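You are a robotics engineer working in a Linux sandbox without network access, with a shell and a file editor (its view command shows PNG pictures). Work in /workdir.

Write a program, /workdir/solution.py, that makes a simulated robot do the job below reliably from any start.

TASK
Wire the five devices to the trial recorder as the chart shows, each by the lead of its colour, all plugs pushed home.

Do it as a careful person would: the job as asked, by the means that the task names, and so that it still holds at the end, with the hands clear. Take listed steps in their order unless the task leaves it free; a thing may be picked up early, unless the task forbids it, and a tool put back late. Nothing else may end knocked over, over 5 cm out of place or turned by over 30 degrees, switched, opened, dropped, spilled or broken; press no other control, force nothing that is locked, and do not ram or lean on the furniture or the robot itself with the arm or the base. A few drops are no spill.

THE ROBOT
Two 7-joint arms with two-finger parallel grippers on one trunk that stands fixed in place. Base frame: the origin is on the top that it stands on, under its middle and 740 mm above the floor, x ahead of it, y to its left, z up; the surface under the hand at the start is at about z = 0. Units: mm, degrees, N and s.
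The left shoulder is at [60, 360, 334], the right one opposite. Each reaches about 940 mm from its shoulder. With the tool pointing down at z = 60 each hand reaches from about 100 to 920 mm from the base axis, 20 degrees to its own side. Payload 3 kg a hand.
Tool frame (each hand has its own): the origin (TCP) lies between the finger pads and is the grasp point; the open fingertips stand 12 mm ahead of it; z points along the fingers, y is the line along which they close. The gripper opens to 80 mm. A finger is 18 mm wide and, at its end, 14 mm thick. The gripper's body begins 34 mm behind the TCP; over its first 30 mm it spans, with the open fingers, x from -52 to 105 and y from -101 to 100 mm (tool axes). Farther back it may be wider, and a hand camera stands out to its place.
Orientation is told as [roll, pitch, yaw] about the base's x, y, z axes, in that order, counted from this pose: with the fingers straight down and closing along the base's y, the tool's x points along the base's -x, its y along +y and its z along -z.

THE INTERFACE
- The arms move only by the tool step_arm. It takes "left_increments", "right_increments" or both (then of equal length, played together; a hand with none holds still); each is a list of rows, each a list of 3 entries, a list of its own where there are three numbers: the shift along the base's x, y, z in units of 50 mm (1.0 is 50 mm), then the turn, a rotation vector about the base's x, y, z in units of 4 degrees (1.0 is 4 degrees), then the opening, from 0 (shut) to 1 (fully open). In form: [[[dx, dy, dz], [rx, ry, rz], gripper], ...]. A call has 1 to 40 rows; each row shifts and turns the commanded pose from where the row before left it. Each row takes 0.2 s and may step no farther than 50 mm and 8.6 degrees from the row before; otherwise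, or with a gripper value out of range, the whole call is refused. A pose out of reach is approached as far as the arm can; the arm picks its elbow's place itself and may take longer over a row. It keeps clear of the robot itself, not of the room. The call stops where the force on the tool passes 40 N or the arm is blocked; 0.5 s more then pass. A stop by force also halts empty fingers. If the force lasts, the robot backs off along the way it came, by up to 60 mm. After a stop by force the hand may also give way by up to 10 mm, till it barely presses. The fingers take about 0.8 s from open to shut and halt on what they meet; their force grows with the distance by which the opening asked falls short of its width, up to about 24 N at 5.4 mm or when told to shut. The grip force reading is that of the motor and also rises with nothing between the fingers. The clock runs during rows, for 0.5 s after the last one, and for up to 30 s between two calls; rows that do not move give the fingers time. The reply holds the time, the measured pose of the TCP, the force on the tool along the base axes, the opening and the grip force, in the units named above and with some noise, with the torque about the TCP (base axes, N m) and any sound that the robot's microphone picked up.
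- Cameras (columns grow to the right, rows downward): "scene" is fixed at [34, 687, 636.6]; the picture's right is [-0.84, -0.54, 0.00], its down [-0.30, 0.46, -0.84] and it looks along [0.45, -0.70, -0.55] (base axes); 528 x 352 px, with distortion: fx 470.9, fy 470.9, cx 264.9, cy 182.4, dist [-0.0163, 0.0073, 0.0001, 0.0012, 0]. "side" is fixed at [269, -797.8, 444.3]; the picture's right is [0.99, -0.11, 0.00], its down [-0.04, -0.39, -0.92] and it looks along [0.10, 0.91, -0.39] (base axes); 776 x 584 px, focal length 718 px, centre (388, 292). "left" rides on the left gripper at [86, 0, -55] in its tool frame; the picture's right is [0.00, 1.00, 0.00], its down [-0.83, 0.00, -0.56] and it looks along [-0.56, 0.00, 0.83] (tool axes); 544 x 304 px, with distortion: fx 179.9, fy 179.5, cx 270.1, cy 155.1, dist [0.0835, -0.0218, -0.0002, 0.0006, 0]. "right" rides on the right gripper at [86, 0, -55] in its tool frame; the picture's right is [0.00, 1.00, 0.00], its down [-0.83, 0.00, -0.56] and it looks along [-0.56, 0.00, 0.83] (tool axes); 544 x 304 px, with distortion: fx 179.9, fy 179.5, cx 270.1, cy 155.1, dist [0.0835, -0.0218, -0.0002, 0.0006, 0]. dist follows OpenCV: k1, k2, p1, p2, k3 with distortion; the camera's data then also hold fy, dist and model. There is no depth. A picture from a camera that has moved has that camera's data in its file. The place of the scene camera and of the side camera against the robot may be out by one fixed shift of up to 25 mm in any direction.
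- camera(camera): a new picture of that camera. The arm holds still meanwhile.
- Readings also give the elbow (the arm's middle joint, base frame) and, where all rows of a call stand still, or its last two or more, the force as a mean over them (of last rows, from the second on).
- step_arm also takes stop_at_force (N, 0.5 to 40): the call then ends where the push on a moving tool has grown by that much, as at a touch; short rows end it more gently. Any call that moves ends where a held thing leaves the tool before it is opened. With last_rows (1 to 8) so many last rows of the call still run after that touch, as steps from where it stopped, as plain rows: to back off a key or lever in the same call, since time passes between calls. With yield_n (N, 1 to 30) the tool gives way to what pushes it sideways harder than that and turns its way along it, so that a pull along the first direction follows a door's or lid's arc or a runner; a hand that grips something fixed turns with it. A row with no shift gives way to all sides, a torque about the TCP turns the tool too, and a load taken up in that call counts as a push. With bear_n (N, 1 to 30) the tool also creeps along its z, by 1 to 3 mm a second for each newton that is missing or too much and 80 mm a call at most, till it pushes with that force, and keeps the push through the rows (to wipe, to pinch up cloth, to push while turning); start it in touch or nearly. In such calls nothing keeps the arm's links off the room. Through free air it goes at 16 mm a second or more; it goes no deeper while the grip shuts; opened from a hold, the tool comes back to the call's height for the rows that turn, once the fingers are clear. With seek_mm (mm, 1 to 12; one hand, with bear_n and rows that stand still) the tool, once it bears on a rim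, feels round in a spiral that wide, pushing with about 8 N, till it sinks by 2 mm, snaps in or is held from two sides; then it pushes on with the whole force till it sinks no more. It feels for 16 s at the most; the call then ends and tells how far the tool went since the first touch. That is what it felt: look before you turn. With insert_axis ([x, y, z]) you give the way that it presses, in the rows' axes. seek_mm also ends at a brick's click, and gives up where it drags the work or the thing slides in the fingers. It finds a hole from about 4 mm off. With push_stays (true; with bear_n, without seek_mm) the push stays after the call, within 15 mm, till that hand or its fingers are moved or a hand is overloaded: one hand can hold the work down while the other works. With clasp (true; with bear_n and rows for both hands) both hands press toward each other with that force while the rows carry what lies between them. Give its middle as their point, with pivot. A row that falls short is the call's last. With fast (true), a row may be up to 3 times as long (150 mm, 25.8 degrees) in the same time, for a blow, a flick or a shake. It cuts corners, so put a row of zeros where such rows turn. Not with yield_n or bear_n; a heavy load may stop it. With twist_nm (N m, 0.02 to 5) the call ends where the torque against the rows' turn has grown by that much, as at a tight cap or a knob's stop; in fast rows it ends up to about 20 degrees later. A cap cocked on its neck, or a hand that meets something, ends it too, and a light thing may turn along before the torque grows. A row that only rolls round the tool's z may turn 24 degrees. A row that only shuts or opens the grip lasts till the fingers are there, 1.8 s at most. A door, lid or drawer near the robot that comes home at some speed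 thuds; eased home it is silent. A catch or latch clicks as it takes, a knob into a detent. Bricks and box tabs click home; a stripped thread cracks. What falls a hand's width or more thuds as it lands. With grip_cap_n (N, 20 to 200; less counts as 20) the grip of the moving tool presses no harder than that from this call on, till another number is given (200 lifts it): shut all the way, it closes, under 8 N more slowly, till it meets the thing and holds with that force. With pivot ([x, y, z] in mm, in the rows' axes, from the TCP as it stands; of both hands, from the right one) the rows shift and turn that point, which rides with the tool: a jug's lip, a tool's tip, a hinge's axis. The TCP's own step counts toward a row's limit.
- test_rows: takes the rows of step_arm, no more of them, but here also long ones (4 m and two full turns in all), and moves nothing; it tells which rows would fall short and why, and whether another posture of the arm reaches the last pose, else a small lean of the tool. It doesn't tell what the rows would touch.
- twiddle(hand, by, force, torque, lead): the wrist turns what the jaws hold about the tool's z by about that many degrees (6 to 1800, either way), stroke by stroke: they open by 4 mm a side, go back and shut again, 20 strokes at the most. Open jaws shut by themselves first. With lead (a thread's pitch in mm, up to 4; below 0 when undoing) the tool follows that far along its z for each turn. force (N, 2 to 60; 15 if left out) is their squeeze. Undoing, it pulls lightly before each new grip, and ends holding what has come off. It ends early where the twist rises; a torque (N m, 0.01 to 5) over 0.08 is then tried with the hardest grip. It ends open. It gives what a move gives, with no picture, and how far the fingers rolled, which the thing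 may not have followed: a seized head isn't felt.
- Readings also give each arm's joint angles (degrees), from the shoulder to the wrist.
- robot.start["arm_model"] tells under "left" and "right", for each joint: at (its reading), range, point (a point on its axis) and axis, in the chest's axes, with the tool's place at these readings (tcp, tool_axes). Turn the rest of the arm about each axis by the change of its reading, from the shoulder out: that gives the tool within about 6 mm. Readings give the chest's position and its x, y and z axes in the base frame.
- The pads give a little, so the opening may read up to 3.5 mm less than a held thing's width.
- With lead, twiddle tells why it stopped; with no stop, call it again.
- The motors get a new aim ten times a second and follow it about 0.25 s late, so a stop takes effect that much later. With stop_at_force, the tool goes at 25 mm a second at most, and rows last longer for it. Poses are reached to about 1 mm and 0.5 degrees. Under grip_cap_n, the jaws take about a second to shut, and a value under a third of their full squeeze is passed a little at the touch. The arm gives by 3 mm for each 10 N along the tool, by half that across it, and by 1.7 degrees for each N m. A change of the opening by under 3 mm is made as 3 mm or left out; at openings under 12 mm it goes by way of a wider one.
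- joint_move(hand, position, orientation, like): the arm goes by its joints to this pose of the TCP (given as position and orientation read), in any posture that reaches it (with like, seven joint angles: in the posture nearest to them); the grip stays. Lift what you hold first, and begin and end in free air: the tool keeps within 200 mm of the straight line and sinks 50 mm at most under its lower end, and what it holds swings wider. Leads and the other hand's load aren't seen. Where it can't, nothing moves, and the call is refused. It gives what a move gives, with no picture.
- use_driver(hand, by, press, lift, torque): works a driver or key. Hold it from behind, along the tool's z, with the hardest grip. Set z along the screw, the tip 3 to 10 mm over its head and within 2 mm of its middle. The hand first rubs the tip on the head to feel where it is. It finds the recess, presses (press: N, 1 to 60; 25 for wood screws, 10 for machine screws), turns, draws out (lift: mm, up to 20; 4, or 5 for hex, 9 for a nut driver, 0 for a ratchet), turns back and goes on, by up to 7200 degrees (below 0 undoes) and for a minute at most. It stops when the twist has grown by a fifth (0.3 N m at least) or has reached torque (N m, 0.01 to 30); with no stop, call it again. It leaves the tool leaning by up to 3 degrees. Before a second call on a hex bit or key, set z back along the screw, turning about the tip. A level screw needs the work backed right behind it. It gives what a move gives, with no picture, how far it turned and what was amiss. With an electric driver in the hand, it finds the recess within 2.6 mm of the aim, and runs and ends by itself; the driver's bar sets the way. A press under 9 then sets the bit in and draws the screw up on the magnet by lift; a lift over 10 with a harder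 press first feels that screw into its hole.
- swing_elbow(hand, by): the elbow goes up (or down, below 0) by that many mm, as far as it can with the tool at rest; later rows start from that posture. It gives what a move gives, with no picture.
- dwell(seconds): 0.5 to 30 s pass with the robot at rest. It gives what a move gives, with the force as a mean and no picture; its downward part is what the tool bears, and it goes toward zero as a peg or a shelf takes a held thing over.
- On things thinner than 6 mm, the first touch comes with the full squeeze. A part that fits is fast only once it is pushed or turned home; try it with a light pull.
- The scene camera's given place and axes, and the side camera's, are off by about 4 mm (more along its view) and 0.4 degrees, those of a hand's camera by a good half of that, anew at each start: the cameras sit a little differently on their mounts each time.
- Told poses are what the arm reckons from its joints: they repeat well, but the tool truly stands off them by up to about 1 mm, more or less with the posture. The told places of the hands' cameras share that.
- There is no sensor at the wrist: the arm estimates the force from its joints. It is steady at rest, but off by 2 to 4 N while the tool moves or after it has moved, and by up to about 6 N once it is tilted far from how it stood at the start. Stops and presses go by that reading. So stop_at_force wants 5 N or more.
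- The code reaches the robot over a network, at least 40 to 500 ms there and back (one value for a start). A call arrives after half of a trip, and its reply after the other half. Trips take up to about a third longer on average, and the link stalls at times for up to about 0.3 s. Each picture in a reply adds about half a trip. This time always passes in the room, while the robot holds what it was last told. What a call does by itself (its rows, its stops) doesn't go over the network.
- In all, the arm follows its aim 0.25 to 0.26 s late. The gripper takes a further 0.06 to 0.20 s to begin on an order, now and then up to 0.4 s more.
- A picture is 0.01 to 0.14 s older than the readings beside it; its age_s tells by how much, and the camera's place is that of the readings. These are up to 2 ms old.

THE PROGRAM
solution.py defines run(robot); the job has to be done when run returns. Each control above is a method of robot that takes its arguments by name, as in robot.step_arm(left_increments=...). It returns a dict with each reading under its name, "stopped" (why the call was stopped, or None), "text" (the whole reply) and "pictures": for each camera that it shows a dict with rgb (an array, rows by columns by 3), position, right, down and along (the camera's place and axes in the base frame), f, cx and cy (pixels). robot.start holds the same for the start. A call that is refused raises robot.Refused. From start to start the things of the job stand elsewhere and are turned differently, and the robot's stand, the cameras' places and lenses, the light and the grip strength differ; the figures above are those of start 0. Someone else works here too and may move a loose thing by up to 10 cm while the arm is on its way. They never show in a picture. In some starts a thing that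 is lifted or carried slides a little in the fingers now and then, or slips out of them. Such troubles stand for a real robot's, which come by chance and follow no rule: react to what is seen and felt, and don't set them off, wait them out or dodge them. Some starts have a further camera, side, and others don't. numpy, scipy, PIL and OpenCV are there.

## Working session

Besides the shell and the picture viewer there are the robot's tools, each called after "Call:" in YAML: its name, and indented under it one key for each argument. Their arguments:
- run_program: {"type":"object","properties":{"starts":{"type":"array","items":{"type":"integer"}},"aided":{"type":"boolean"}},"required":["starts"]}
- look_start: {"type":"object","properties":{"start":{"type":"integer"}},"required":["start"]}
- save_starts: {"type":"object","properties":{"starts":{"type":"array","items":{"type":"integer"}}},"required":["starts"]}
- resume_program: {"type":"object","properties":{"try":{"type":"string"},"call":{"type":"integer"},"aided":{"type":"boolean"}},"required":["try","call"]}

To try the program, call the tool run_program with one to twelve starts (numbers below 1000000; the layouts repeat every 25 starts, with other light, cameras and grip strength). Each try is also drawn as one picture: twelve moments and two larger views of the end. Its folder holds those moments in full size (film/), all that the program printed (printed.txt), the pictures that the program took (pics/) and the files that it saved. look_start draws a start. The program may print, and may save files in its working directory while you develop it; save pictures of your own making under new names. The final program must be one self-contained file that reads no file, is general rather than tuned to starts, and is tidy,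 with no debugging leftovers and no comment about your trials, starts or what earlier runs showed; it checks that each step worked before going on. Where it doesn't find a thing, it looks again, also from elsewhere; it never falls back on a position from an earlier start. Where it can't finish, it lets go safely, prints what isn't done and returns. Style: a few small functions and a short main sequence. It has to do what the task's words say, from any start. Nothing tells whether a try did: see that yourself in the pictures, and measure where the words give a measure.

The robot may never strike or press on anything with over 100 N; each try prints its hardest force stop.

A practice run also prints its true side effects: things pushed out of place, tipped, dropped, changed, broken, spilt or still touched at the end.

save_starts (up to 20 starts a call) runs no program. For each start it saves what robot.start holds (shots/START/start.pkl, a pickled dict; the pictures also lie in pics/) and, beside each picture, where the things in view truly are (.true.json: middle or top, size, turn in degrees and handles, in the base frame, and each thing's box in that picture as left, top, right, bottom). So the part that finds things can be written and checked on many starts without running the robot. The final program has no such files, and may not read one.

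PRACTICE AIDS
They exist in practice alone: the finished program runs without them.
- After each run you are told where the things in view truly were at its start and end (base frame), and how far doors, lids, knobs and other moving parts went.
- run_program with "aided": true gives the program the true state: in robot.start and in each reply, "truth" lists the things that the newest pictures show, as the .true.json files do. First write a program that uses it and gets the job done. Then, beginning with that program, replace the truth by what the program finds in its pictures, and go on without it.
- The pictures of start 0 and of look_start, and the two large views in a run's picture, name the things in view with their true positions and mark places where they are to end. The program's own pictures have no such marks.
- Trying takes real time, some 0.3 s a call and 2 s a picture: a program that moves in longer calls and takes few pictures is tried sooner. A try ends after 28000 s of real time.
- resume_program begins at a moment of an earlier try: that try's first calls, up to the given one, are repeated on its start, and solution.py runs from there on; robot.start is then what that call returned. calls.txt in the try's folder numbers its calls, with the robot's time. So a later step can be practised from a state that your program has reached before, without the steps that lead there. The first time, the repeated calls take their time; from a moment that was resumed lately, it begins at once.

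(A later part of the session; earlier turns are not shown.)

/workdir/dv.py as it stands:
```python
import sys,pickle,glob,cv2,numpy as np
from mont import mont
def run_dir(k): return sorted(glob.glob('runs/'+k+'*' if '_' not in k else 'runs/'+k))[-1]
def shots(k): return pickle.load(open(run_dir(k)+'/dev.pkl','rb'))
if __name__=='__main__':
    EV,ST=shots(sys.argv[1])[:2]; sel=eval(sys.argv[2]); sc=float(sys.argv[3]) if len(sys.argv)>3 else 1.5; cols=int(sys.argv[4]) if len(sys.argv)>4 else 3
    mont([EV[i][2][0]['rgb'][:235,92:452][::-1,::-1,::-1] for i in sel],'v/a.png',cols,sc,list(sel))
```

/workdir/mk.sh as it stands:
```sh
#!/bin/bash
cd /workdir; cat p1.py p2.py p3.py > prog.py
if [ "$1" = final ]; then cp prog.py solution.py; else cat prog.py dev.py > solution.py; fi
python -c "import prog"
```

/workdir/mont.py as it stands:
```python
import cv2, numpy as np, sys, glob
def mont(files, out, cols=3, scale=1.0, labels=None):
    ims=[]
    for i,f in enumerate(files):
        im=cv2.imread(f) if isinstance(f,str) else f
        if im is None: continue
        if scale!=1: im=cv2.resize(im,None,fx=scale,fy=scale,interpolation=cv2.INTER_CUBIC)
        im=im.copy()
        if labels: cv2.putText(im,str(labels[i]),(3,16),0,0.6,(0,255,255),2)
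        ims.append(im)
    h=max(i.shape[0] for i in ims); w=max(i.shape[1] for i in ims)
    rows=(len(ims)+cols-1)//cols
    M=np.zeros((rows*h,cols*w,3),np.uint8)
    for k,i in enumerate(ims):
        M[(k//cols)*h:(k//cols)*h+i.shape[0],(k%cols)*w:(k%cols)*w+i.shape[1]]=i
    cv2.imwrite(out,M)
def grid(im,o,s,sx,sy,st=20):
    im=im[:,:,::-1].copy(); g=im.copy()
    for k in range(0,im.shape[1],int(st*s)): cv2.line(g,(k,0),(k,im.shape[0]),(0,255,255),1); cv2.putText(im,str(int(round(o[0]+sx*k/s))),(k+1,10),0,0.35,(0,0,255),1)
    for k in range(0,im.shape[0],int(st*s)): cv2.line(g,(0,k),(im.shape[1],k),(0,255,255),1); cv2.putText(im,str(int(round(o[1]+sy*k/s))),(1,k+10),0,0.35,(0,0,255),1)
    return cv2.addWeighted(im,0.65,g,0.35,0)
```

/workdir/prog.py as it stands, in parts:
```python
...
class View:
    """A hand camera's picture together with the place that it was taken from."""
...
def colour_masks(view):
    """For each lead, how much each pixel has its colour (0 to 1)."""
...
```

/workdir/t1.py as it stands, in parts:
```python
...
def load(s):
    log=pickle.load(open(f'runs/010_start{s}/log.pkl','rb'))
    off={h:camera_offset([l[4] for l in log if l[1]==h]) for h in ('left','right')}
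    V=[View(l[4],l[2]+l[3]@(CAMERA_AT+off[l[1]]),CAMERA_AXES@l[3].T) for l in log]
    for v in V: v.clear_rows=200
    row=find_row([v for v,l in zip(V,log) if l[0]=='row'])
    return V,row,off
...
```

View /workdir/v/a.png

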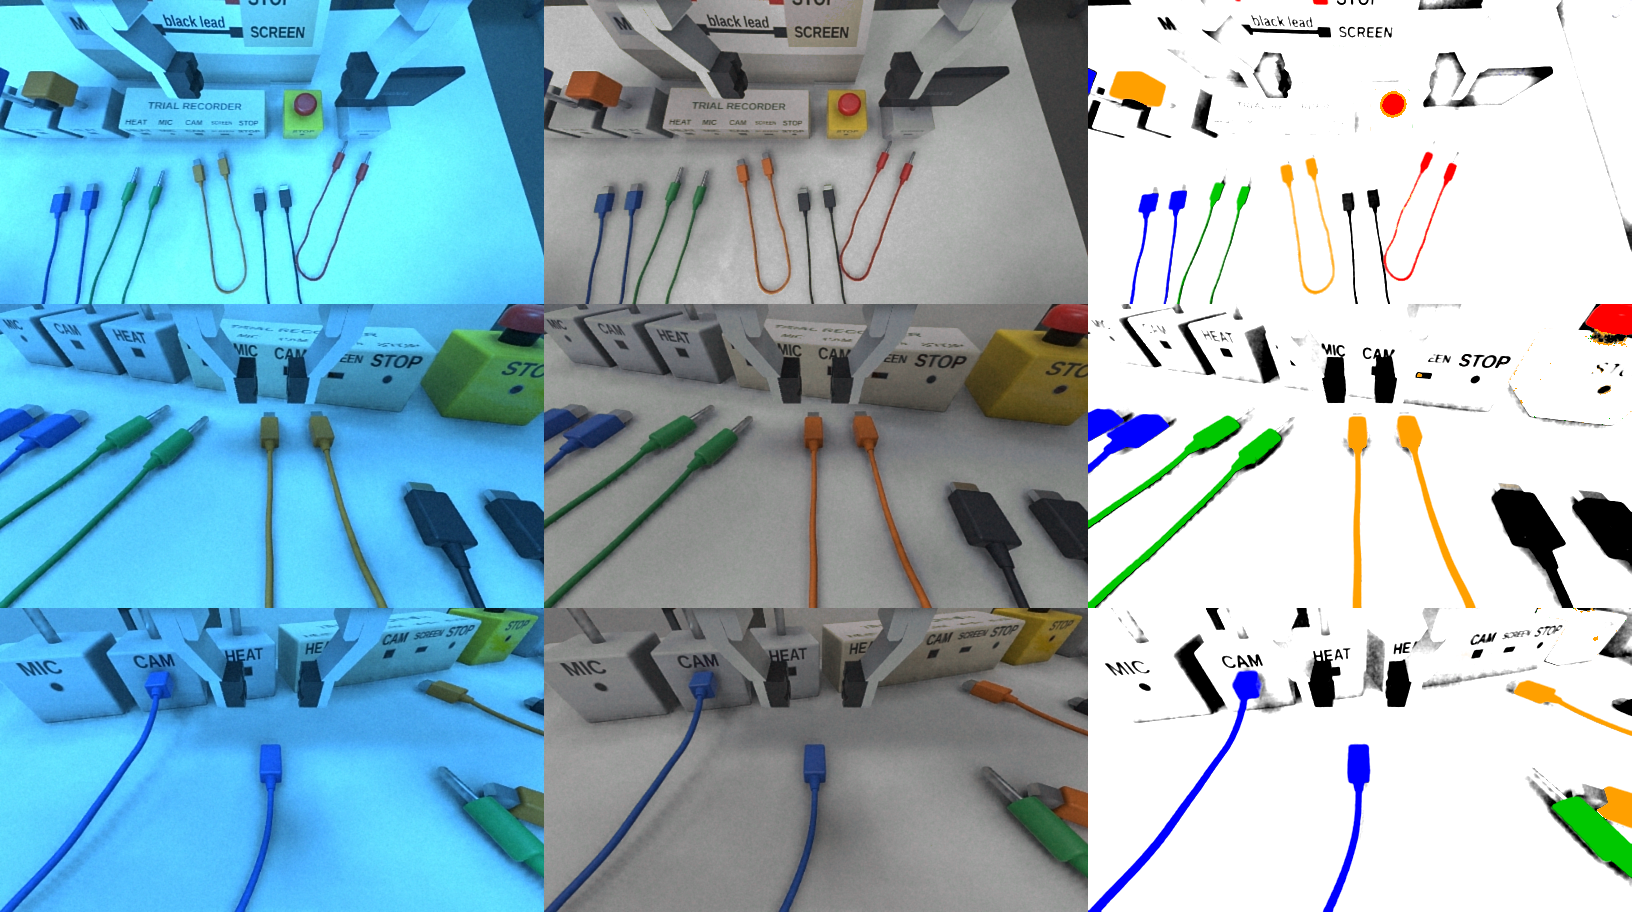

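```bash
cd /workdir && cat > wb7.py <<'E'
from rp import *
import prog,pickle
new=prog.balanced
def paint(v):
    m=np.full((304,544,3),255.)
    for c,col in dict(green=(0,200,0),blue=(255,0,0),orange=(0,160,255),red=(0,0,255),black=(0,0,0)).items():
        k=colour_masks(v)[c][...,None]; m=m*(1-k)+k*np.array(col)
    return m[::-1,::-1].astype(np.uint8)
ims=[]
for n,c in (('5012','right'),('11','right'),('6','left')):
    p=pickle.load(open(f'shots/{n}/start.pkl','rb'))['pictures'][c]
    v=View(p,np.array(p['position'],float),np.array([p['right'],p['down'],p['along']],float))
    prog.balanced=lambda r:r.astype(np.float32); a=paint(v); prog.balanced=new; b=paint(v)
    ims.append(np.hstack([v.rgb[::-1,::-1,::-1],a,b]))
cv2.imwrite('v/a.png',np.vstack(ims))
E
python wb7.py
```

```text
(no output)
```

View /workdir/v/a.png

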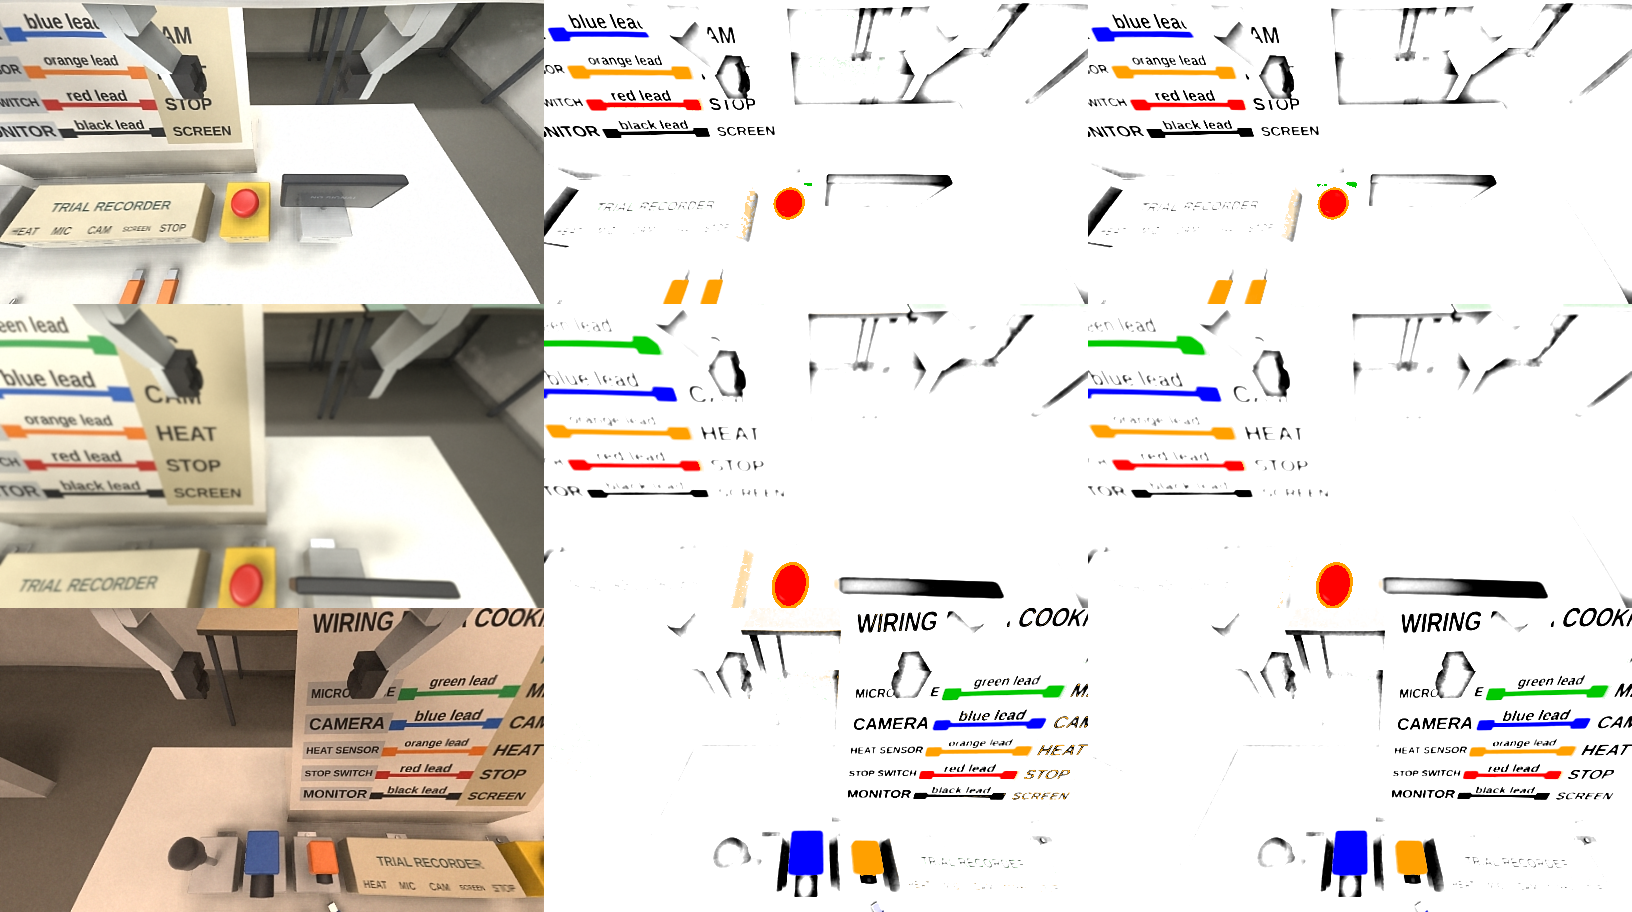

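```bash
cd /workdir && mkdir -p old51 && cp p1.py p2.py p3.py old51/ && ./mk.sh final && (python -m pyflakes solution.py 2>&1 | head); grep -n "open(\|pickle\|print(\|truth\|imwrite" solution.py; awk '{ if (length($0)>135) print FILENAME": "FNR": "length($0) }' solution.py; wc solution.py
```

```text
python3.13: No module named pyflakes
1090:        print("Not done: the sockets were not found, so nothing is wired.")
1099:            print(f"Not done: the {CHART[socket.label]} plug is not home in the {socket.unit}'s {socket.label} socket.")
 1099  7266 55635 solution.py
```

Call:
run_program:
  starts: [127,402,404,405,412,413,415,416,417,419,421,422]

```text
start 127: the program ran to its end; ended at 1098 s after 456 calls; force stops 0; side effects: none; picture: runs/052_start127/film.png
truly, at the start (base frame, mm): green lead middle [233.0, 70.0, 3.0]; green plug middle [367.0, 73.0, 8.0], turned -99.0 degrees; green plug middle [359.0, 26.0, 8.0], turned -99.0 degrees; blue lead middle [220.0, 153.0, 3.0]; blue plug middle [340.0, 187.0, 7.0], turned -85.0 degrees; blue plug middle [344.0, 139.0, 7.0], turned -85.0 degrees; orange lead middle [278.0, -101.0, 3.0]; orange plug middle [390.0, -46.0, 7.0], turned -75.0 degrees; orange plug middle [403.0, -92.0, 7.0], turned -75.0 degrees; red lead middle [294.0, -285.0, 3.0]; red plug middle [423.0, -323.0, 8.0], turned -117.0 degrees; red plug middle [401.0, -366.0, 8.0], turned -117.0 degrees; black lead middle [217.0, -205.0, 3.0]; black plug middle [334.0, -165.0, 6.0], turned -82.0 degrees; black plug middle [341.0, -213.0, 6.0], turned -83.0 degrees; wiring chart middle [689.0, -65.0, 173.0], turned -90.0 degrees
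truly, at the end (base frame, mm): green lead middle [358.0, 145.0, 17.0]; green plug middle [454.0, 305.0, 35.0], turned -90.0 degrees; green plug middle [454.0, -2.0, 35.0], turned -90.0 degrees; blue lead middle [352.0, 95.0, 16.0]; blue plug middle [445.0, 220.0, 35.0], turned -90.0 degrees; blue plug middle [446.0, -50.0, 35.0], turned -90.0 degrees; orange lead middle [325.0, 95.0, 17.0]; orange plug middle [446.0, 135.0, 35.0], turned -90.0 degrees; orange plug middle [445.0, 46.0, 35.0], turned -90.0 degrees; red lead middle [325.0, -193.0, 16.0]; red plug middle [454.0, -146.0, 35.0], turned -91.0 degrees; red plug middle [454.0, -245.0, 35.0], turned -90.0 degrees; black lead middle [345.0, -228.0, 18.0]; black plug middle [444.0, -98.0, 35.0], turned -90.0 degrees; black plug middle [443.0, -360.0, 35.0], turned -90.0 degrees; wiring chart middle [689.0, -65.0, 173.0], turned -90.0 degrees

start 402: the program ran to its end; ended at 1301 s after 529 calls; force stops 0; side effects: none; picture: runs/052_start402/film.png
truly, at the start (base frame, mm): green lead middle [233.0, 70.0, 3.0]; green plug middle [367.0, 73.0, 8.0], turned -99.0 degrees; green plug middle [359.0, 26.0, 8.0], turned -99.0 degrees; blue lead middle [220.0, 153.0, 3.0]; blue plug middle [340.0, 187.0, 7.0], turned -85.0 degrees; blue plug middle [344.0, 139.0, 7.0], turned -85.0 degrees; orange lead middle [278.0, -101.0, 3.0]; orange plug middle [390.0, -46.0, 7.0], turned -75.0 degrees; orange plug middle [403.0, -92.0, 7.0], turned -75.0 degrees; red lead middle [294.0, -285.0, 3.0]; red plug middle [423.0, -323.0, 8.0], turned -117.0 degrees; red plug middle [401.0, -366.0, 8.0], turned -117.0 degrees; black lead middle [217.0, -205.0, 3.0]; black plug middle [334.0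, -165.0, 6.0], turned -82.0 degrees; black plug middle [341.0, -213.0, 6.0], turned -83.0 degrees; wiring chart middle [689.0, -65.0, 173.0], turned -90.0 degrees
truly, at the end (base frame, mm): green lead middle [359.0, 149.0, 19.0]; green plug middle [454.0, 305.0, 35.0], turned -90.0 degrees; green plug middle [454.0, -2.0, 35.0], turned -91.0 degrees; blue lead middle [349.0, 98.0, 16.0]; blue plug middle [446.0, 220.0, 35.0], turned -90.0 degrees; blue plug middle [446.0, -50.0, 35.0], turned -90.0 degrees; orange lead middle [325.0, 96.0, 17.0]; orange plug middle [445.0, 135.0, 35.0], turned -90.0 degrees; orange plug middle [446.0, 46.0, 35.0], turned -90.0 degrees; red lead middle [325.0, -199.0, 16.0]; red plug middle [454.0, -146.0, 35.0], turned -90.0 degrees; red plug middle [454.0, -245.0, 35.0], turned -91.0 degrees; black lead middle [344.0, -228.0, 19.0]; black plug middle [443.0, -98.0, 35.0], turned -90.0 degrees; black plug middle [443.0, -360.0, 35.0], turned -90.0 degrees; wiring chart middle [689.0, -65.0, 173.0], turned -90.0 degrees

start 404: the program ran to its end; ended at 1012 s after 434 calls; force stops 0; side effects: none; picture: runs/052_start404/film.png
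truly, at the start (base frame, mm): green lead middle [227.0, 18.0, 3.0]; green plug middle [341.0, 87.0, 8.0], turned -70.0 degrees; green plug middle [358.0, 42.0, 8.0], turned -70.0 degrees; blue lead middle [294.0, 295.0, 3.0]; blue plug middle [419.0, 287.0, 7.0], turned -104.0 degrees; blue plug middle [407.0, 241.0, 7.0], turned -104.0 degrees; orange lead middle [331.0, 5.0, 5.0]; orange plug middle [459.0, 12.0, 7.0], turned -107.0 degrees; orange plug middle [444.0, -33.0, 7.0], turned -107.0 degrees; red lead middle [353.0, -241.0, 3.0]; red plug middle [481.0, -285.0, 8.0], turned -123.0 degrees; red plug middle [455.0, -325.0, 8.0], turned -123.0 degrees; black lead middle [305.0, -140.0, 3.0]; black plug middle [421.0, -183.0, 6.0], turned -122.0 degrees; black plug middle [396.0, -223.0, 6.0], turned -122.0 degrees; wiring chart middle [730.0, -31.0, 173.0], turned -90.0 degrees
truly, at the end (base frame, mm): green lead middle [409.0, 151.0, 18.0]; green plug middle [504.0, 305.0, 35.0], turned -90.0 degrees; green plug middle [504.0, -2.0, 35.0], turned -90.0 degrees; blue lead middle [396.0, 85.0, 21.0]; blue plug middle [496.0, 220.0, 35.0], turned -90.0 degrees; blue plug middle [496.0, -50.0, 35.0], turned -90.0 degrees; orange lead middle [377.0, 75.0, 15.0]; orange plug middle [495.0, 135.0, 35.0], turned -90.0 degrees; orange plug middle [495.0, 46.0, 35.0], turned -90.0 degrees; red lead middle [375.0, -199.0, 16.0]; red plug middle [504.0, -146.0, 35.0], turned -90.0 degrees; red plug middle [504.0, -245.0, 35.0], turned -90.0 degrees; black lead middle [395.0, -229.0, 19.0]; black plug middle [494.0, -98.0, 35.0], turned -90.0 degrees; black plug middle [494.0, -360.0, 35.0], turned -90.0 degrees; wiring chart middle [730.0, -31.0, 173.0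], turned -90.0 degrees

start 405: the program ran to its end; ended at 1130 s after 480 calls; force stops 0; side effects: none; picture: runs/052_start405/film.png
truly, at the start (base frame, mm): green lead middle [330.0, 196.0, 3.0]; green plug middle [464.0, 194.0, 8.0], turned -102.0 degrees; green plug middle [454.0, 147.0, 8.0], turned -102.0 degrees; blue lead middle [293.0, 350.0, 3.0]; blue plug middle [415.0, 322.0, 7.0], turned -114.0 degrees; blue plug middle [396.0, 278.0, 7.0], turned -114.0 degrees; orange lead middle [293.0, 65.0, 3.0]; orange plug middle [409.0, 16.0, 7.0], turned -124.0 degrees; orange plug middle [382.0, -24.0, 7.0], turned -124.0 degrees; red lead middle [329.0, -217.0, 3.0]; red plug middle [448.0, -277.0, 8.0], turned -126.0 degrees; red plug middle [421.0, -317.0, 8.0], turned -128.0 degrees; black lead middle [322.0, -136.0, 3.0]; black plug middle [443.0, -154.0, 6.0], turned -105.0 degrees; black plug middle [429.0, -200.0, 6.0], turned -110.0 degrees; wiring chart middle [733.0, 24.0, 173.0], turned -88.0 degrees
truly, at the end (base frame, mm): green lead middle [407.0, 202.0, 20.0]; green plug middle [504.0, 355.0, 35.0], turned -90.0 degrees; green plug middle [504.0, 48.0, 35.0], turned -91.0 degrees; blue lead middle [394.0, 135.0, 18.0]; blue plug middle [495.0, 270.0, 35.0], turned -90.0 degrees; blue plug middle [495.0, 0.0, 35.0], turned -90.0 degrees; orange lead middle [374.0, 142.0, 17.0]; orange plug middle [496.0, 185.0, 35.0], turned -90.0 degrees; orange plug middle [496.0, 96.0, 35.0], turned -90.0 degrees; red lead middle [375.0, -143.0, 15.0]; red plug middle [504.0, -96.0, 35.0], turned -90.0 degrees; red plug middle [504.0, -195.0, 35.0], turned -91.0 degrees; black lead middle [395.0, -179.0, 18.0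]; black plug middle [493.0, -48.0, 35.0], turned -90.0 degrees; black plug middle [493.0, -310.0, 35.0], turned -90.0 degrees; wiring chart middle [733.0, 24.0, 173.0], turned -88.0 degrees

start 412: the program ran to its end; ended at 1018 s after 431 calls; force stops 0; side effects: none; picture: runs/052_start412/film.png
truly, at the start (base frame, mm): green lead middle [284.0, 162.0, 4.0]; green plug middle [414.0, 123.0, 8.0], turned -110.0 degrees; green plug middle [388.0, 83.0, 8.0], turned -116.0 degrees; blue lead middle [347.0, 194.0, 3.0]; blue plug middle [435.0, 282.0, 7.0], turned -55.0 degrees; blue plug middle [463.0, 243.0, 7.0], turned -56.0 degrees; orange lead middle [330.0, -57.0, 3.0]; orange plug middle [452.0, -42.0, 7.0], turned -91.0 degrees; orange plug middle [451.0, -90.0, 7.0], turned -91.0 degrees; red lead middle [252.0, -196.0, 3.0]; red plug middle [379.0, -239.0, 8.0], turned -119.0 degrees; red plug middle [356.0, -281.0, 8.0], turned -119.0 degrees; black lead middle [244.0, -49.0, 3.0]; black plug middle [365.0, -75.0, 6.0], turned -114.0 degrees; black plug middle [345.0, -119.0, 6.0], turned -114.0 degrees; wiring chart middle [728.0, 11.0, 173.0], turned -89.0 degrees
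truly, at the end (base frame, mm): green lead middle [407.0, 199.0, 16.0]; green plug middle [504.0, 355.0, 35.0], turned -89.0 degrees; green plug middle [504.0, 48.0, 35.0], turned -91.0 degrees; blue lead middle [396.0, 136.0, 21.0]; blue plug middle [495.0, 270.0, 35.0], turned -90.0 degrees; blue plug middle [495.0, 0.0, 35.0], turned -91.0 degrees; orange lead middle [376.0, 144.0, 15.0]; orange plug middle [496.0, 185.0, 35.0], turned -90.0 degrees; orange plug middle [496.0, 96.0, 35.0], turned -90.0 degrees; red lead middle [375.0, -142.0, 15.0]; red plug middle [504.0, -96.0, 35.0], turned -90.0 degrees; red plug middle [504.0, -195.0, 35.0], turned -90.0 degrees; black lead middle [394.0, -179.0, 18.0]; black plug middle [493.0, -48.0, 35.0], turned -89.0 degrees; black plug middle [493.0, -310.0, 34.0], turned -90.0 degrees; wiring chart middle [728.0, 11.0, 173.0], turned -89.0 degrees

start 413: the program ran to its end; ended at 1048 s after 420 calls; force stops 0; side effects: none; picture: runs/052_start413/film.png
truly, at the start (base frame, mm): green lead middle [335.0, -44.0, 3.0]; green plug middle [455.0, 15.0, 8.0], turned -74.0 degrees; green plug middle [468.0, -31.0, 8.0], turned -74.0 degrees; blue lead middle [257.0, 95.0, 3.0]; blue plug middle [347.0, 183.0, 7.0], turned -57.0 degrees; blue plug middle [373.0, 143.0, 7.0], turned -57.0 degrees; orange lead middle [363.0, -199.0, 7.0]; orange plug middle [459.0, -122.0, 7.0], turned -63.0 degrees; orange plug middle [481.0, -165.0, 7.0], turned -63.0 degrees; red lead middle [266.0, -382.0, 3.0]; red plug middle [388.0, -328.0, 8.0], turned -76.0 degrees; red plug middle [400.0, -375.0, 8.0], turned -76.0 degrees; black lead middle [262.0, -195.0, 2.0]; black plug middle [382.0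, -169.0, 6.0], turned -89.0 degrees; black plug middle [383.0, -217.0, 6.0], turned -89.0 degrees; wiring chart middle [740.0, -109.0, 173.0], turned -90.0 degrees
truly, at the end (base frame, mm): green lead middle [408.0, 102.0, 16.0]; green plug middle [504.0, 255.0, 35.0], turned -90.0 degrees; green plug middle [504.0, -52.0, 35.0], turned -91.0 degrees; blue lead middle [395.0, 35.0, 24.0]; blue plug middle [495.0, 170.0, 35.0], turned -90.0 degrees; blue plug middle [496.0, -100.0, 35.0], turned -90.0 degrees; orange lead middle [377.0, 33.0, 17.0]; orange plug middle [495.0, 85.0, 35.0], turned -90.0 degrees; orange plug middle [496.0, -4.0, 35.0], turned -90.0 degrees; red lead middle [375.0, -245.0, 16.0]; red plug middle [504.0, -196.0, 35.0], turned -90.0 degrees; red plug middle [504.0, -295.0, 35.0], turned -90.0 degrees; black lead middle [426.0, -292.0, 24.0]; black plug middle [494.0, -148.0, 35.0], turned -90.0 degrees; black plug middle [494.0, -410.0, 35.0], turned -90.0 degrees; wiring chart middle [740.0, -109.0, 173.0], turned -90.0 degrees

start 415: the program ran to its end; ended at 971 s after 424 calls; force stops 0; side effects: none; picture: runs/052_start415/film.png
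truly, at the start (base frame, mm): green lead middle [357.0, 145.0, 5.0]; green plug middle [486.0, 103.0, 8.0], turned -124.0 degrees; green plug middle [460.0, 63.0, 8.0], turned -124.0 degrees; blue lead middle [225.0, 154.0, 3.0]; blue plug middle [309.0, 247.0, 7.0], turned -53.0 degrees; blue plug middle [338.0, 209.0, 7.0], turned -53.0 degrees; orange lead middle [341.0, -144.0, 3.0]; orange plug middle [448.0, -80.0, 7.0], turned -70.0 degrees; orange plug middle [465.0, -125.0, 7.0], turned -70.0 degrees; red lead middle [255.0, -275.0, 4.0]; red plug middle [380.0, -329.0, 7.0], turned -122.0 degrees; red plug middle [351.0, -365.0, 7.0], turned -119.0 degrees; black lead middle [271.0, -216.0, 3.0]; black plug middle [396.0, -205.0, 6.0], turned -92.0 degrees; black plug middle [387.0, -250.0, 6.0], turned -98.0 degrees; wiring chart middle [733.0, -45.0, 173.0], turned -92.0 degrees
truly, at the end (base frame, mm): green lead middle [409.0, 151.0, 17.0]; green plug middle [504.0, 305.0, 35.0], turned -90.0 degrees; green plug middle [504.0, -2.0, 35.0], turned -90.0 degrees; blue lead middle [395.0, 84.0, 22.0]; blue plug middle [496.0, 220.0, 35.0], turned -90.0 degrees; blue plug middle [495.0, -50.0, 35.0], turned -90.0 degrees; orange lead middle [375.0, 91.0, 16.0]; orange plug middle [496.0, 135.0, 35.0], turned -90.0 degrees; orange plug middle [496.0, 46.0, 35.0], turned -90.0 degrees; red lead middle [374.0, -194.0, 17.0]; red plug middle [504.0, -146.0, 35.0], turned -91.0 degrees; red plug middle [504.0, -245.0, 35.0], turned -91.0 degrees; black lead middle [395.0, -228.0, 17.0]; black plug middle [493.0, -98.0, 35.0], turned -90.0 degrees; black plug middle [493.0, -360.0, 35.0], turned -90.0 degrees; wiring chart middle [733.0, -45.0, 173.0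], turned -92.0 degrees

start 416: the program ran to its end; ended at 957 s after 433 calls; force stops 0; side effects: none; picture: runs/052_start416/film.png
truly, at the start (base frame, mm): green lead middle [297.0, 117.0, 3.0]; green plug middle [431.0, 116.0, 8.0], turned -101.0 degrees; green plug middle [422.0, 69.0, 8.0], turned -101.0 degrees; blue lead middle [309.0, 184.0, 3.0]; blue plug middle [431.0, 215.0, 7.0], turned -86.0 degrees; blue plug middle [434.0, 167.0, 7.0], turned -86.0 degrees; orange lead middle [309.0, -20.0, 3.0]; orange plug middle [427.0, 21.0, 7.0], turned -82.0 degrees; orange plug middle [434.0, -26.0, 7.0], turned -82.0 degrees; red lead middle [303.0, -315.0, 3.0]; red plug middle [436.0, -335.0, 8.0], turned -109.0 degrees; red plug middle [420.0, -381.0, 8.0], turned -109.0 degrees; black lead middle [365.0, -169.0, 3.0]; black plug middle [484.0, -199.0, 6.0], turned -116.0 degrees; black plug middle [464.0, -243.0, 6.0], turned -116.0 degrees; wiring chart middle [730.0, -104.0, 173.0], turned -92.0 degrees
truly, at the end (base frame, mm): green lead middle [407.0, 102.0, 22.0]; green plug middle [504.0, 255.0, 35.0], turned -90.0 degrees; green plug middle [504.0, -52.0, 35.0], turned -91.0 degrees; blue lead middle [396.0, 35.0, 20.0]; blue plug middle [495.0, 170.0, 35.0], turned -90.0 degrees; blue plug middle [496.0, -100.0, 35.0], turned -90.0 degrees; orange lead middle [375.0, 42.0, 14.0]; orange plug middle [495.0, 85.0, 34.0], turned -90.0 degrees; orange plug middle [495.0, -4.0, 35.0], turned -90.0 degrees; red lead middle [375.0, -247.0, 16.0]; red plug middle [504.0, -196.0, 35.0], turned -90.0 degrees; red plug middle [504.0, -295.0, 35.0], turned -91.0 degrees; black lead middle [394.0, -278.0, 20.0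]; black plug middle [494.0, -148.0, 35.0], turned -90.0 degrees; black plug middle [493.0, -410.0, 35.0], turned -90.0 degrees; wiring chart middle [730.0, -104.0, 173.0], turned -92.0 degrees

start 417: the program ran to its end; ended at 907 s after 381 calls; force stops 0; side effects: none; picture: runs/052_start417/film.png
truly, at the start (base frame, mm): green lead middle [347.0, 102.0, 3.0]; green plug middle [446.0, 192.0, 8.0], turned -59.0 degrees; green plug middle [471.0, 151.0, 8.0], turned -59.0 degrees; blue lead middle [248.0, 389.0, 3.0]; blue plug middle [368.0, 354.0, 7.0], turned -117.0 degrees; blue plug middle [346.0, 311.0, 7.0], turned -117.0 degrees; orange lead middle [346.0, -38.0, 3.0]; orange plug middle [451.0, -42.0, 7.0], turned -77.0 degrees; orange plug middle [462.0, -89.0, 7.0], turned -77.0 degrees; red lead middle [311.0, -134.0, 4.0]; red plug middle [444.0, -164.0, 8.0], turned -122.0 degrees; red plug middle [418.0, -205.0, 8.0], turned -122.0 degrees; black lead middle [247.0, -71.0, 2.0]; black plug middle [370.0, -71.0, 6.0], turned -101.0 degrees; black plug middle [361.0, -118.0, 6.0], turned -101.0 degrees; wiring chart middle [736.0, 44.0, 173.0], turned -90.0 degrees
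truly, at the end (base frame, mm): green lead middle [411.0, 247.0, 19.0]; green plug middle [504.0, 405.0, 35.0], turned -90.0 degrees; green plug middle [504.0, 98.0, 35.0], turned -91.0 degrees; blue lead middle [397.0, 190.0, 16.0]; blue plug middle [495.0, 320.0, 35.0], turned -90.0 degrees; blue plug middle [496.0, 50.0, 35.0], turned -90.0 degrees; orange lead middle [387.0, 227.0, 17.0]; orange plug middle [496.0, 235.0, 35.0], turned -90.0 degrees; orange plug middle [496.0, 146.0, 35.0], turned -90.0 degrees; red lead middle [376.0, -107.0, 16.0]; red plug middle [504.0, -46.0, 35.0], turned -91.0 degrees; red plug middle [504.0, -145.0, 35.0], turned -91.0 degrees; black lead middle [395.0, -129.0, 19.0]; black plug middle [494.0, 2.0, 35.0], turned -90.0 degrees; black plug middle [494.0, -260.0, 35.0], turned -90.0 degrees; wiring chart middle [736.0, 44.0, 173.0], turned -90.0 degrees

start 419: the program ran to its end; ended at 1221 s after 506 calls; force stops 0; side effects: none; picture: runs/052_start419/film.png
truly, at the start (base frame, mm): green lead middle [260.0, 275.0, 3.0]; green plug middle [394.0, 280.0, 8.0], turned -99.0 degrees; green plug middle [387.0, 233.0, 8.0], turned -99.0 degrees; blue lead middle [276.0, 370.0, 3.0]; blue plug middle [402.0, 375.0, 7.0], turned -99.0 degrees; blue plug middle [394.0, 328.0, 7.0], turned -99.0 degrees; orange lead middle [341.0, 154.0, 3.0]; orange plug middle [466.0, 166.0, 7.0], turned -96.0 degrees; orange plug middle [461.0, 118.0, 7.0], turned -96.0 degrees; red lead middle [350.0, -201.0, 3.0]; red plug middle [447.0, -108.0, 8.0], turned -57.0 degrees; red plug middle [474.0, -148.0, 8.0], turned -57.0 degrees; black lead middle [339.0, -22.0, 3.0]; black plug middle [452.0,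 28.0, 6.0], turned -77.0 degrees; black plug middle [462.0, -19.0, 6.0], turned -77.0 degrees; wiring chart middle [727.0, 68.0, 173.0], turned -91.0 degrees
truly, at the end (base frame, mm): green lead middle [408.0, 304.0, 19.0]; green plug middle [504.0, 455.0, 35.0], turned -90.0 degrees; green plug middle [504.0, 148.0, 35.0], turned -90.0 degrees; blue lead middle [422.0, 235.0, 26.0]; blue plug middle [495.0, 370.0, 35.0], turned -90.0 degrees; blue plug middle [495.0, 100.0, 34.0], turned -90.0 degrees; orange lead middle [375.0, 246.0, 16.0]; orange plug middle [495.0, 285.0, 35.0], turned -90.0 degrees; orange plug middle [496.0, 196.0, 35.0], turned -90.0 degrees; red lead middle [375.0, -44.0, 16.0]; red plug middle [504.0, 4.0, 35.0], turned -90.0 degrees; red plug middle [504.0, -95.0, 35.0], turned -89.0 degrees; black lead middle [395.0, -79.0, 18.0]; black plug middle [493.0, 52.0, 35.0], turned -90.0 degrees; black plug middle [493.0, -210.0, 35.0], turned -90.0 degrees; wiring chart middle [727.0, 68.0, 173.0], turned -91.0 degrees

start 421: the program ran to its end; ended at 1085 s after 455 calls; force stops 0; side effects: none; picture: runs/052_start421/film.png
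truly, at the start (base frame, mm): green lead middle [242.0, 175.0, 3.0]; green plug middle [364.0, 230.0, 8.0], turned -76.0 degrees; green plug middle [375.0, 183.0, 8.0], turned -76.0 degrees; blue lead middle [296.0, 340.0, 3.0]; blue plug middle [405.0, 404.0, 7.0], turned -70.0 degrees; blue plug middle [421.0, 359.0, 7.0], turned -70.0 degrees; orange lead middle [286.0, 78.0, 3.0]; orange plug middle [406.0, 114.0, 7.0], turned -85.0 degrees; orange plug middle [411.0, 66.0, 7.0], turned -85.0 degrees; red lead middle [271.0, -204.0, 3.0]; red plug middle [404.0, -225.0, 8.0], turned -109.0 degrees; red plug middle [388.0, -270.0, 8.0], turned -109.0 degrees; black lead middle [329.0, -64.0, 3.0]; black plug middle [449.0, -91.0, 6.0], turned -114.0 degrees; black plug middle [430.0, -135.0, 6.0], turned -114.0 degrees; wiring chart middle [740.0, 26.0, 173.0], turned -90.0 degrees
truly, at the end (base frame, mm): green lead middle [448.0, 255.0, 28.0]; green plug middle [504.0, 405.0, 35.0], turned -90.0 degrees; green plug middle [504.0, 98.0, 35.0], turned -91.0 degrees; blue lead middle [401.0, 182.0, 20.0]; blue plug middle [495.0, 320.0, 35.0], turned -89.0 degrees; blue plug middle [496.0, 50.0, 35.0], turned -90.0 degrees; orange lead middle [375.0, 194.0, 15.0]; orange plug middle [496.0, 235.0, 35.0], turned -90.0 degrees; orange plug middle [496.0, 146.0, 35.0], turned -90.0 degrees; red lead middle [375.0, -93.0, 17.0]; red plug middle [504.0, -46.0, 35.0], turned -91.0 degrees; red plug middle [504.0, -145.0, 35.0], turned -90.0 degrees; black lead middle [395.0, -128.0, 17.0]; black plug middle [493.0, 2.0, 35.0], turned -90.0 degrees; black plug middle [494.0, -260.0, 35.0], turned -90.0 degrees; wiring chart middle [740.0, 26.0, 173.0], turned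 -90.0 degrees

start 422: the program ran to its end; ended at 1067 s after 454 calls; force stops 0; side effects: none; picture: runs/052_start422/film.png
truly, at the start (base frame, mm): green lead middle [239.0, 102.0, 3.0]; green plug middle [372.0, 110.0, 8.0], turned -97.0 degrees; green plug middle [366.0, 62.0, 8.0], turned -97.0 degrees; blue lead middle [352.0, 304.0, 3.0]; blue plug middle [459.0, 370.0, 7.0], turned -70.0 degrees; blue plug middle [476.0, 325.0, 7.0], turned -70.0 degrees; orange lead middle [304.0, 5.0, 3.0]; orange plug middle [427.0, -20.0, 7.0], turned -112.0 degrees; orange plug middle [409.0, -64.0, 7.0], turned -112.0 degrees; red lead middle [295.0, -195.0, 3.0]; red plug middle [428.0, -213.0, 7.0], turned -107.0 degrees; red plug middle [414.0, -259.0, 7.0], turned -107.0 degrees; black lead middle [227.0, -180.0, 4.0]; black plug middle [322.0, -98.0, 6.0], turned -61.0 degrees; black plug middle [342.0, -144.0, 7.0], turned -59.0 degrees; wiring chart middle [730.0, 5.0, 173.0], turned -88.0 degrees
truly, at the end (base frame, mm): green lead middle [410.0, 197.0, 15.0]; green plug middle [504.0, 355.0, 35.0], turned -90.0 degrees; green plug middle [504.0, 48.0, 35.0], turned -90.0 degrees; blue lead middle [396.0, 135.0, 19.0]; blue plug middle [496.0, 270.0, 35.0], turned -90.0 degrees; blue plug middle [496.0, 0.0, 35.0], turned -90.0 degrees; orange lead middle [375.0, 140.0, 15.0]; orange plug middle [496.0, 185.0, 35.0], turned -90.0 degrees; orange plug middle [496.0, 96.0, 35.0], turned -90.0 degrees; red lead middle [375.0, -143.0, 16.0]; red plug middle [504.0, -96.0, 35.0], turned -91.0 degrees; red plug middle [504.0, -195.0, 35.0], turned -90.0 degrees; black lead middle [395.0, -178.0, 18.0]; black plug middle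 [494.0, -48.0, 35.0], turned -90.0 degrees; black plug middle [493.0, -310.0, 35.0], turned -90.0 degrees; wiring chart middle [730.0, 5.0, 173.0], turned -88.0 degrees
```

```bash
cd /workdir; for d in runs/052_*; do echo "$d: $(cat $d/printed.txt | wc -c) bytes printed; thuds $(grep -c -i thud $d/calls.txt); $(ls $d | tr '\n' ' ')"; done; tail -3 runs/052_start421/calls.txt; cp solution.py old51/solution_final.py
```

```text
runs/052_start127: 0 bytes printed; thuds 0; calls.txt film film.png pics printed.txt solution.py 
runs/052_start402: 0 bytes printed; thuds 0; calls.txt film film.png pics printed.txt solution.py 
runs/052_start404: 0 bytes printed; thuds 0; calls.txt film film.png pics printed.txt solution.py 
runs/052_start405: 0 bytes printed; thuds 0; calls.txt film film.png pics printed.txt solution.py 
runs/052_start412: 0 bytes printed; thuds 0; calls.txt film film.png pics printed.txt solution.py 
runs/052_start413: 0 bytes printed; thuds 0; calls.txt film film.png pics printed.txt solution.py 
runs/052_start415: 0 bytes printed; thuds 0; calls.txt film film.png pics printed.txt solution.py 
runs/052_start416: 0 bytes printed; thuds 0; calls.txt film film.png pics printed.txt solution.py 
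runs/052_start417: 0 bytes printed; thuds 0; calls.txt film film.png pics printed.txt solution.py 
runs/052_start419: 0 bytes printed; thuds 0; calls.txt film film.png pics printed.txt solution.py 
runs/052_start421: 0 bytes printed; thuds 0; calls.txt film film.png pics printed.txt solution.py 
runs/052_start422: 0 bytes printed; thuds 0; calls.txt film film.png pics printed.txt solution.py 
453 1083.7 s step_arm
454 1084.0 s camera
455 1084.3 s camera
```

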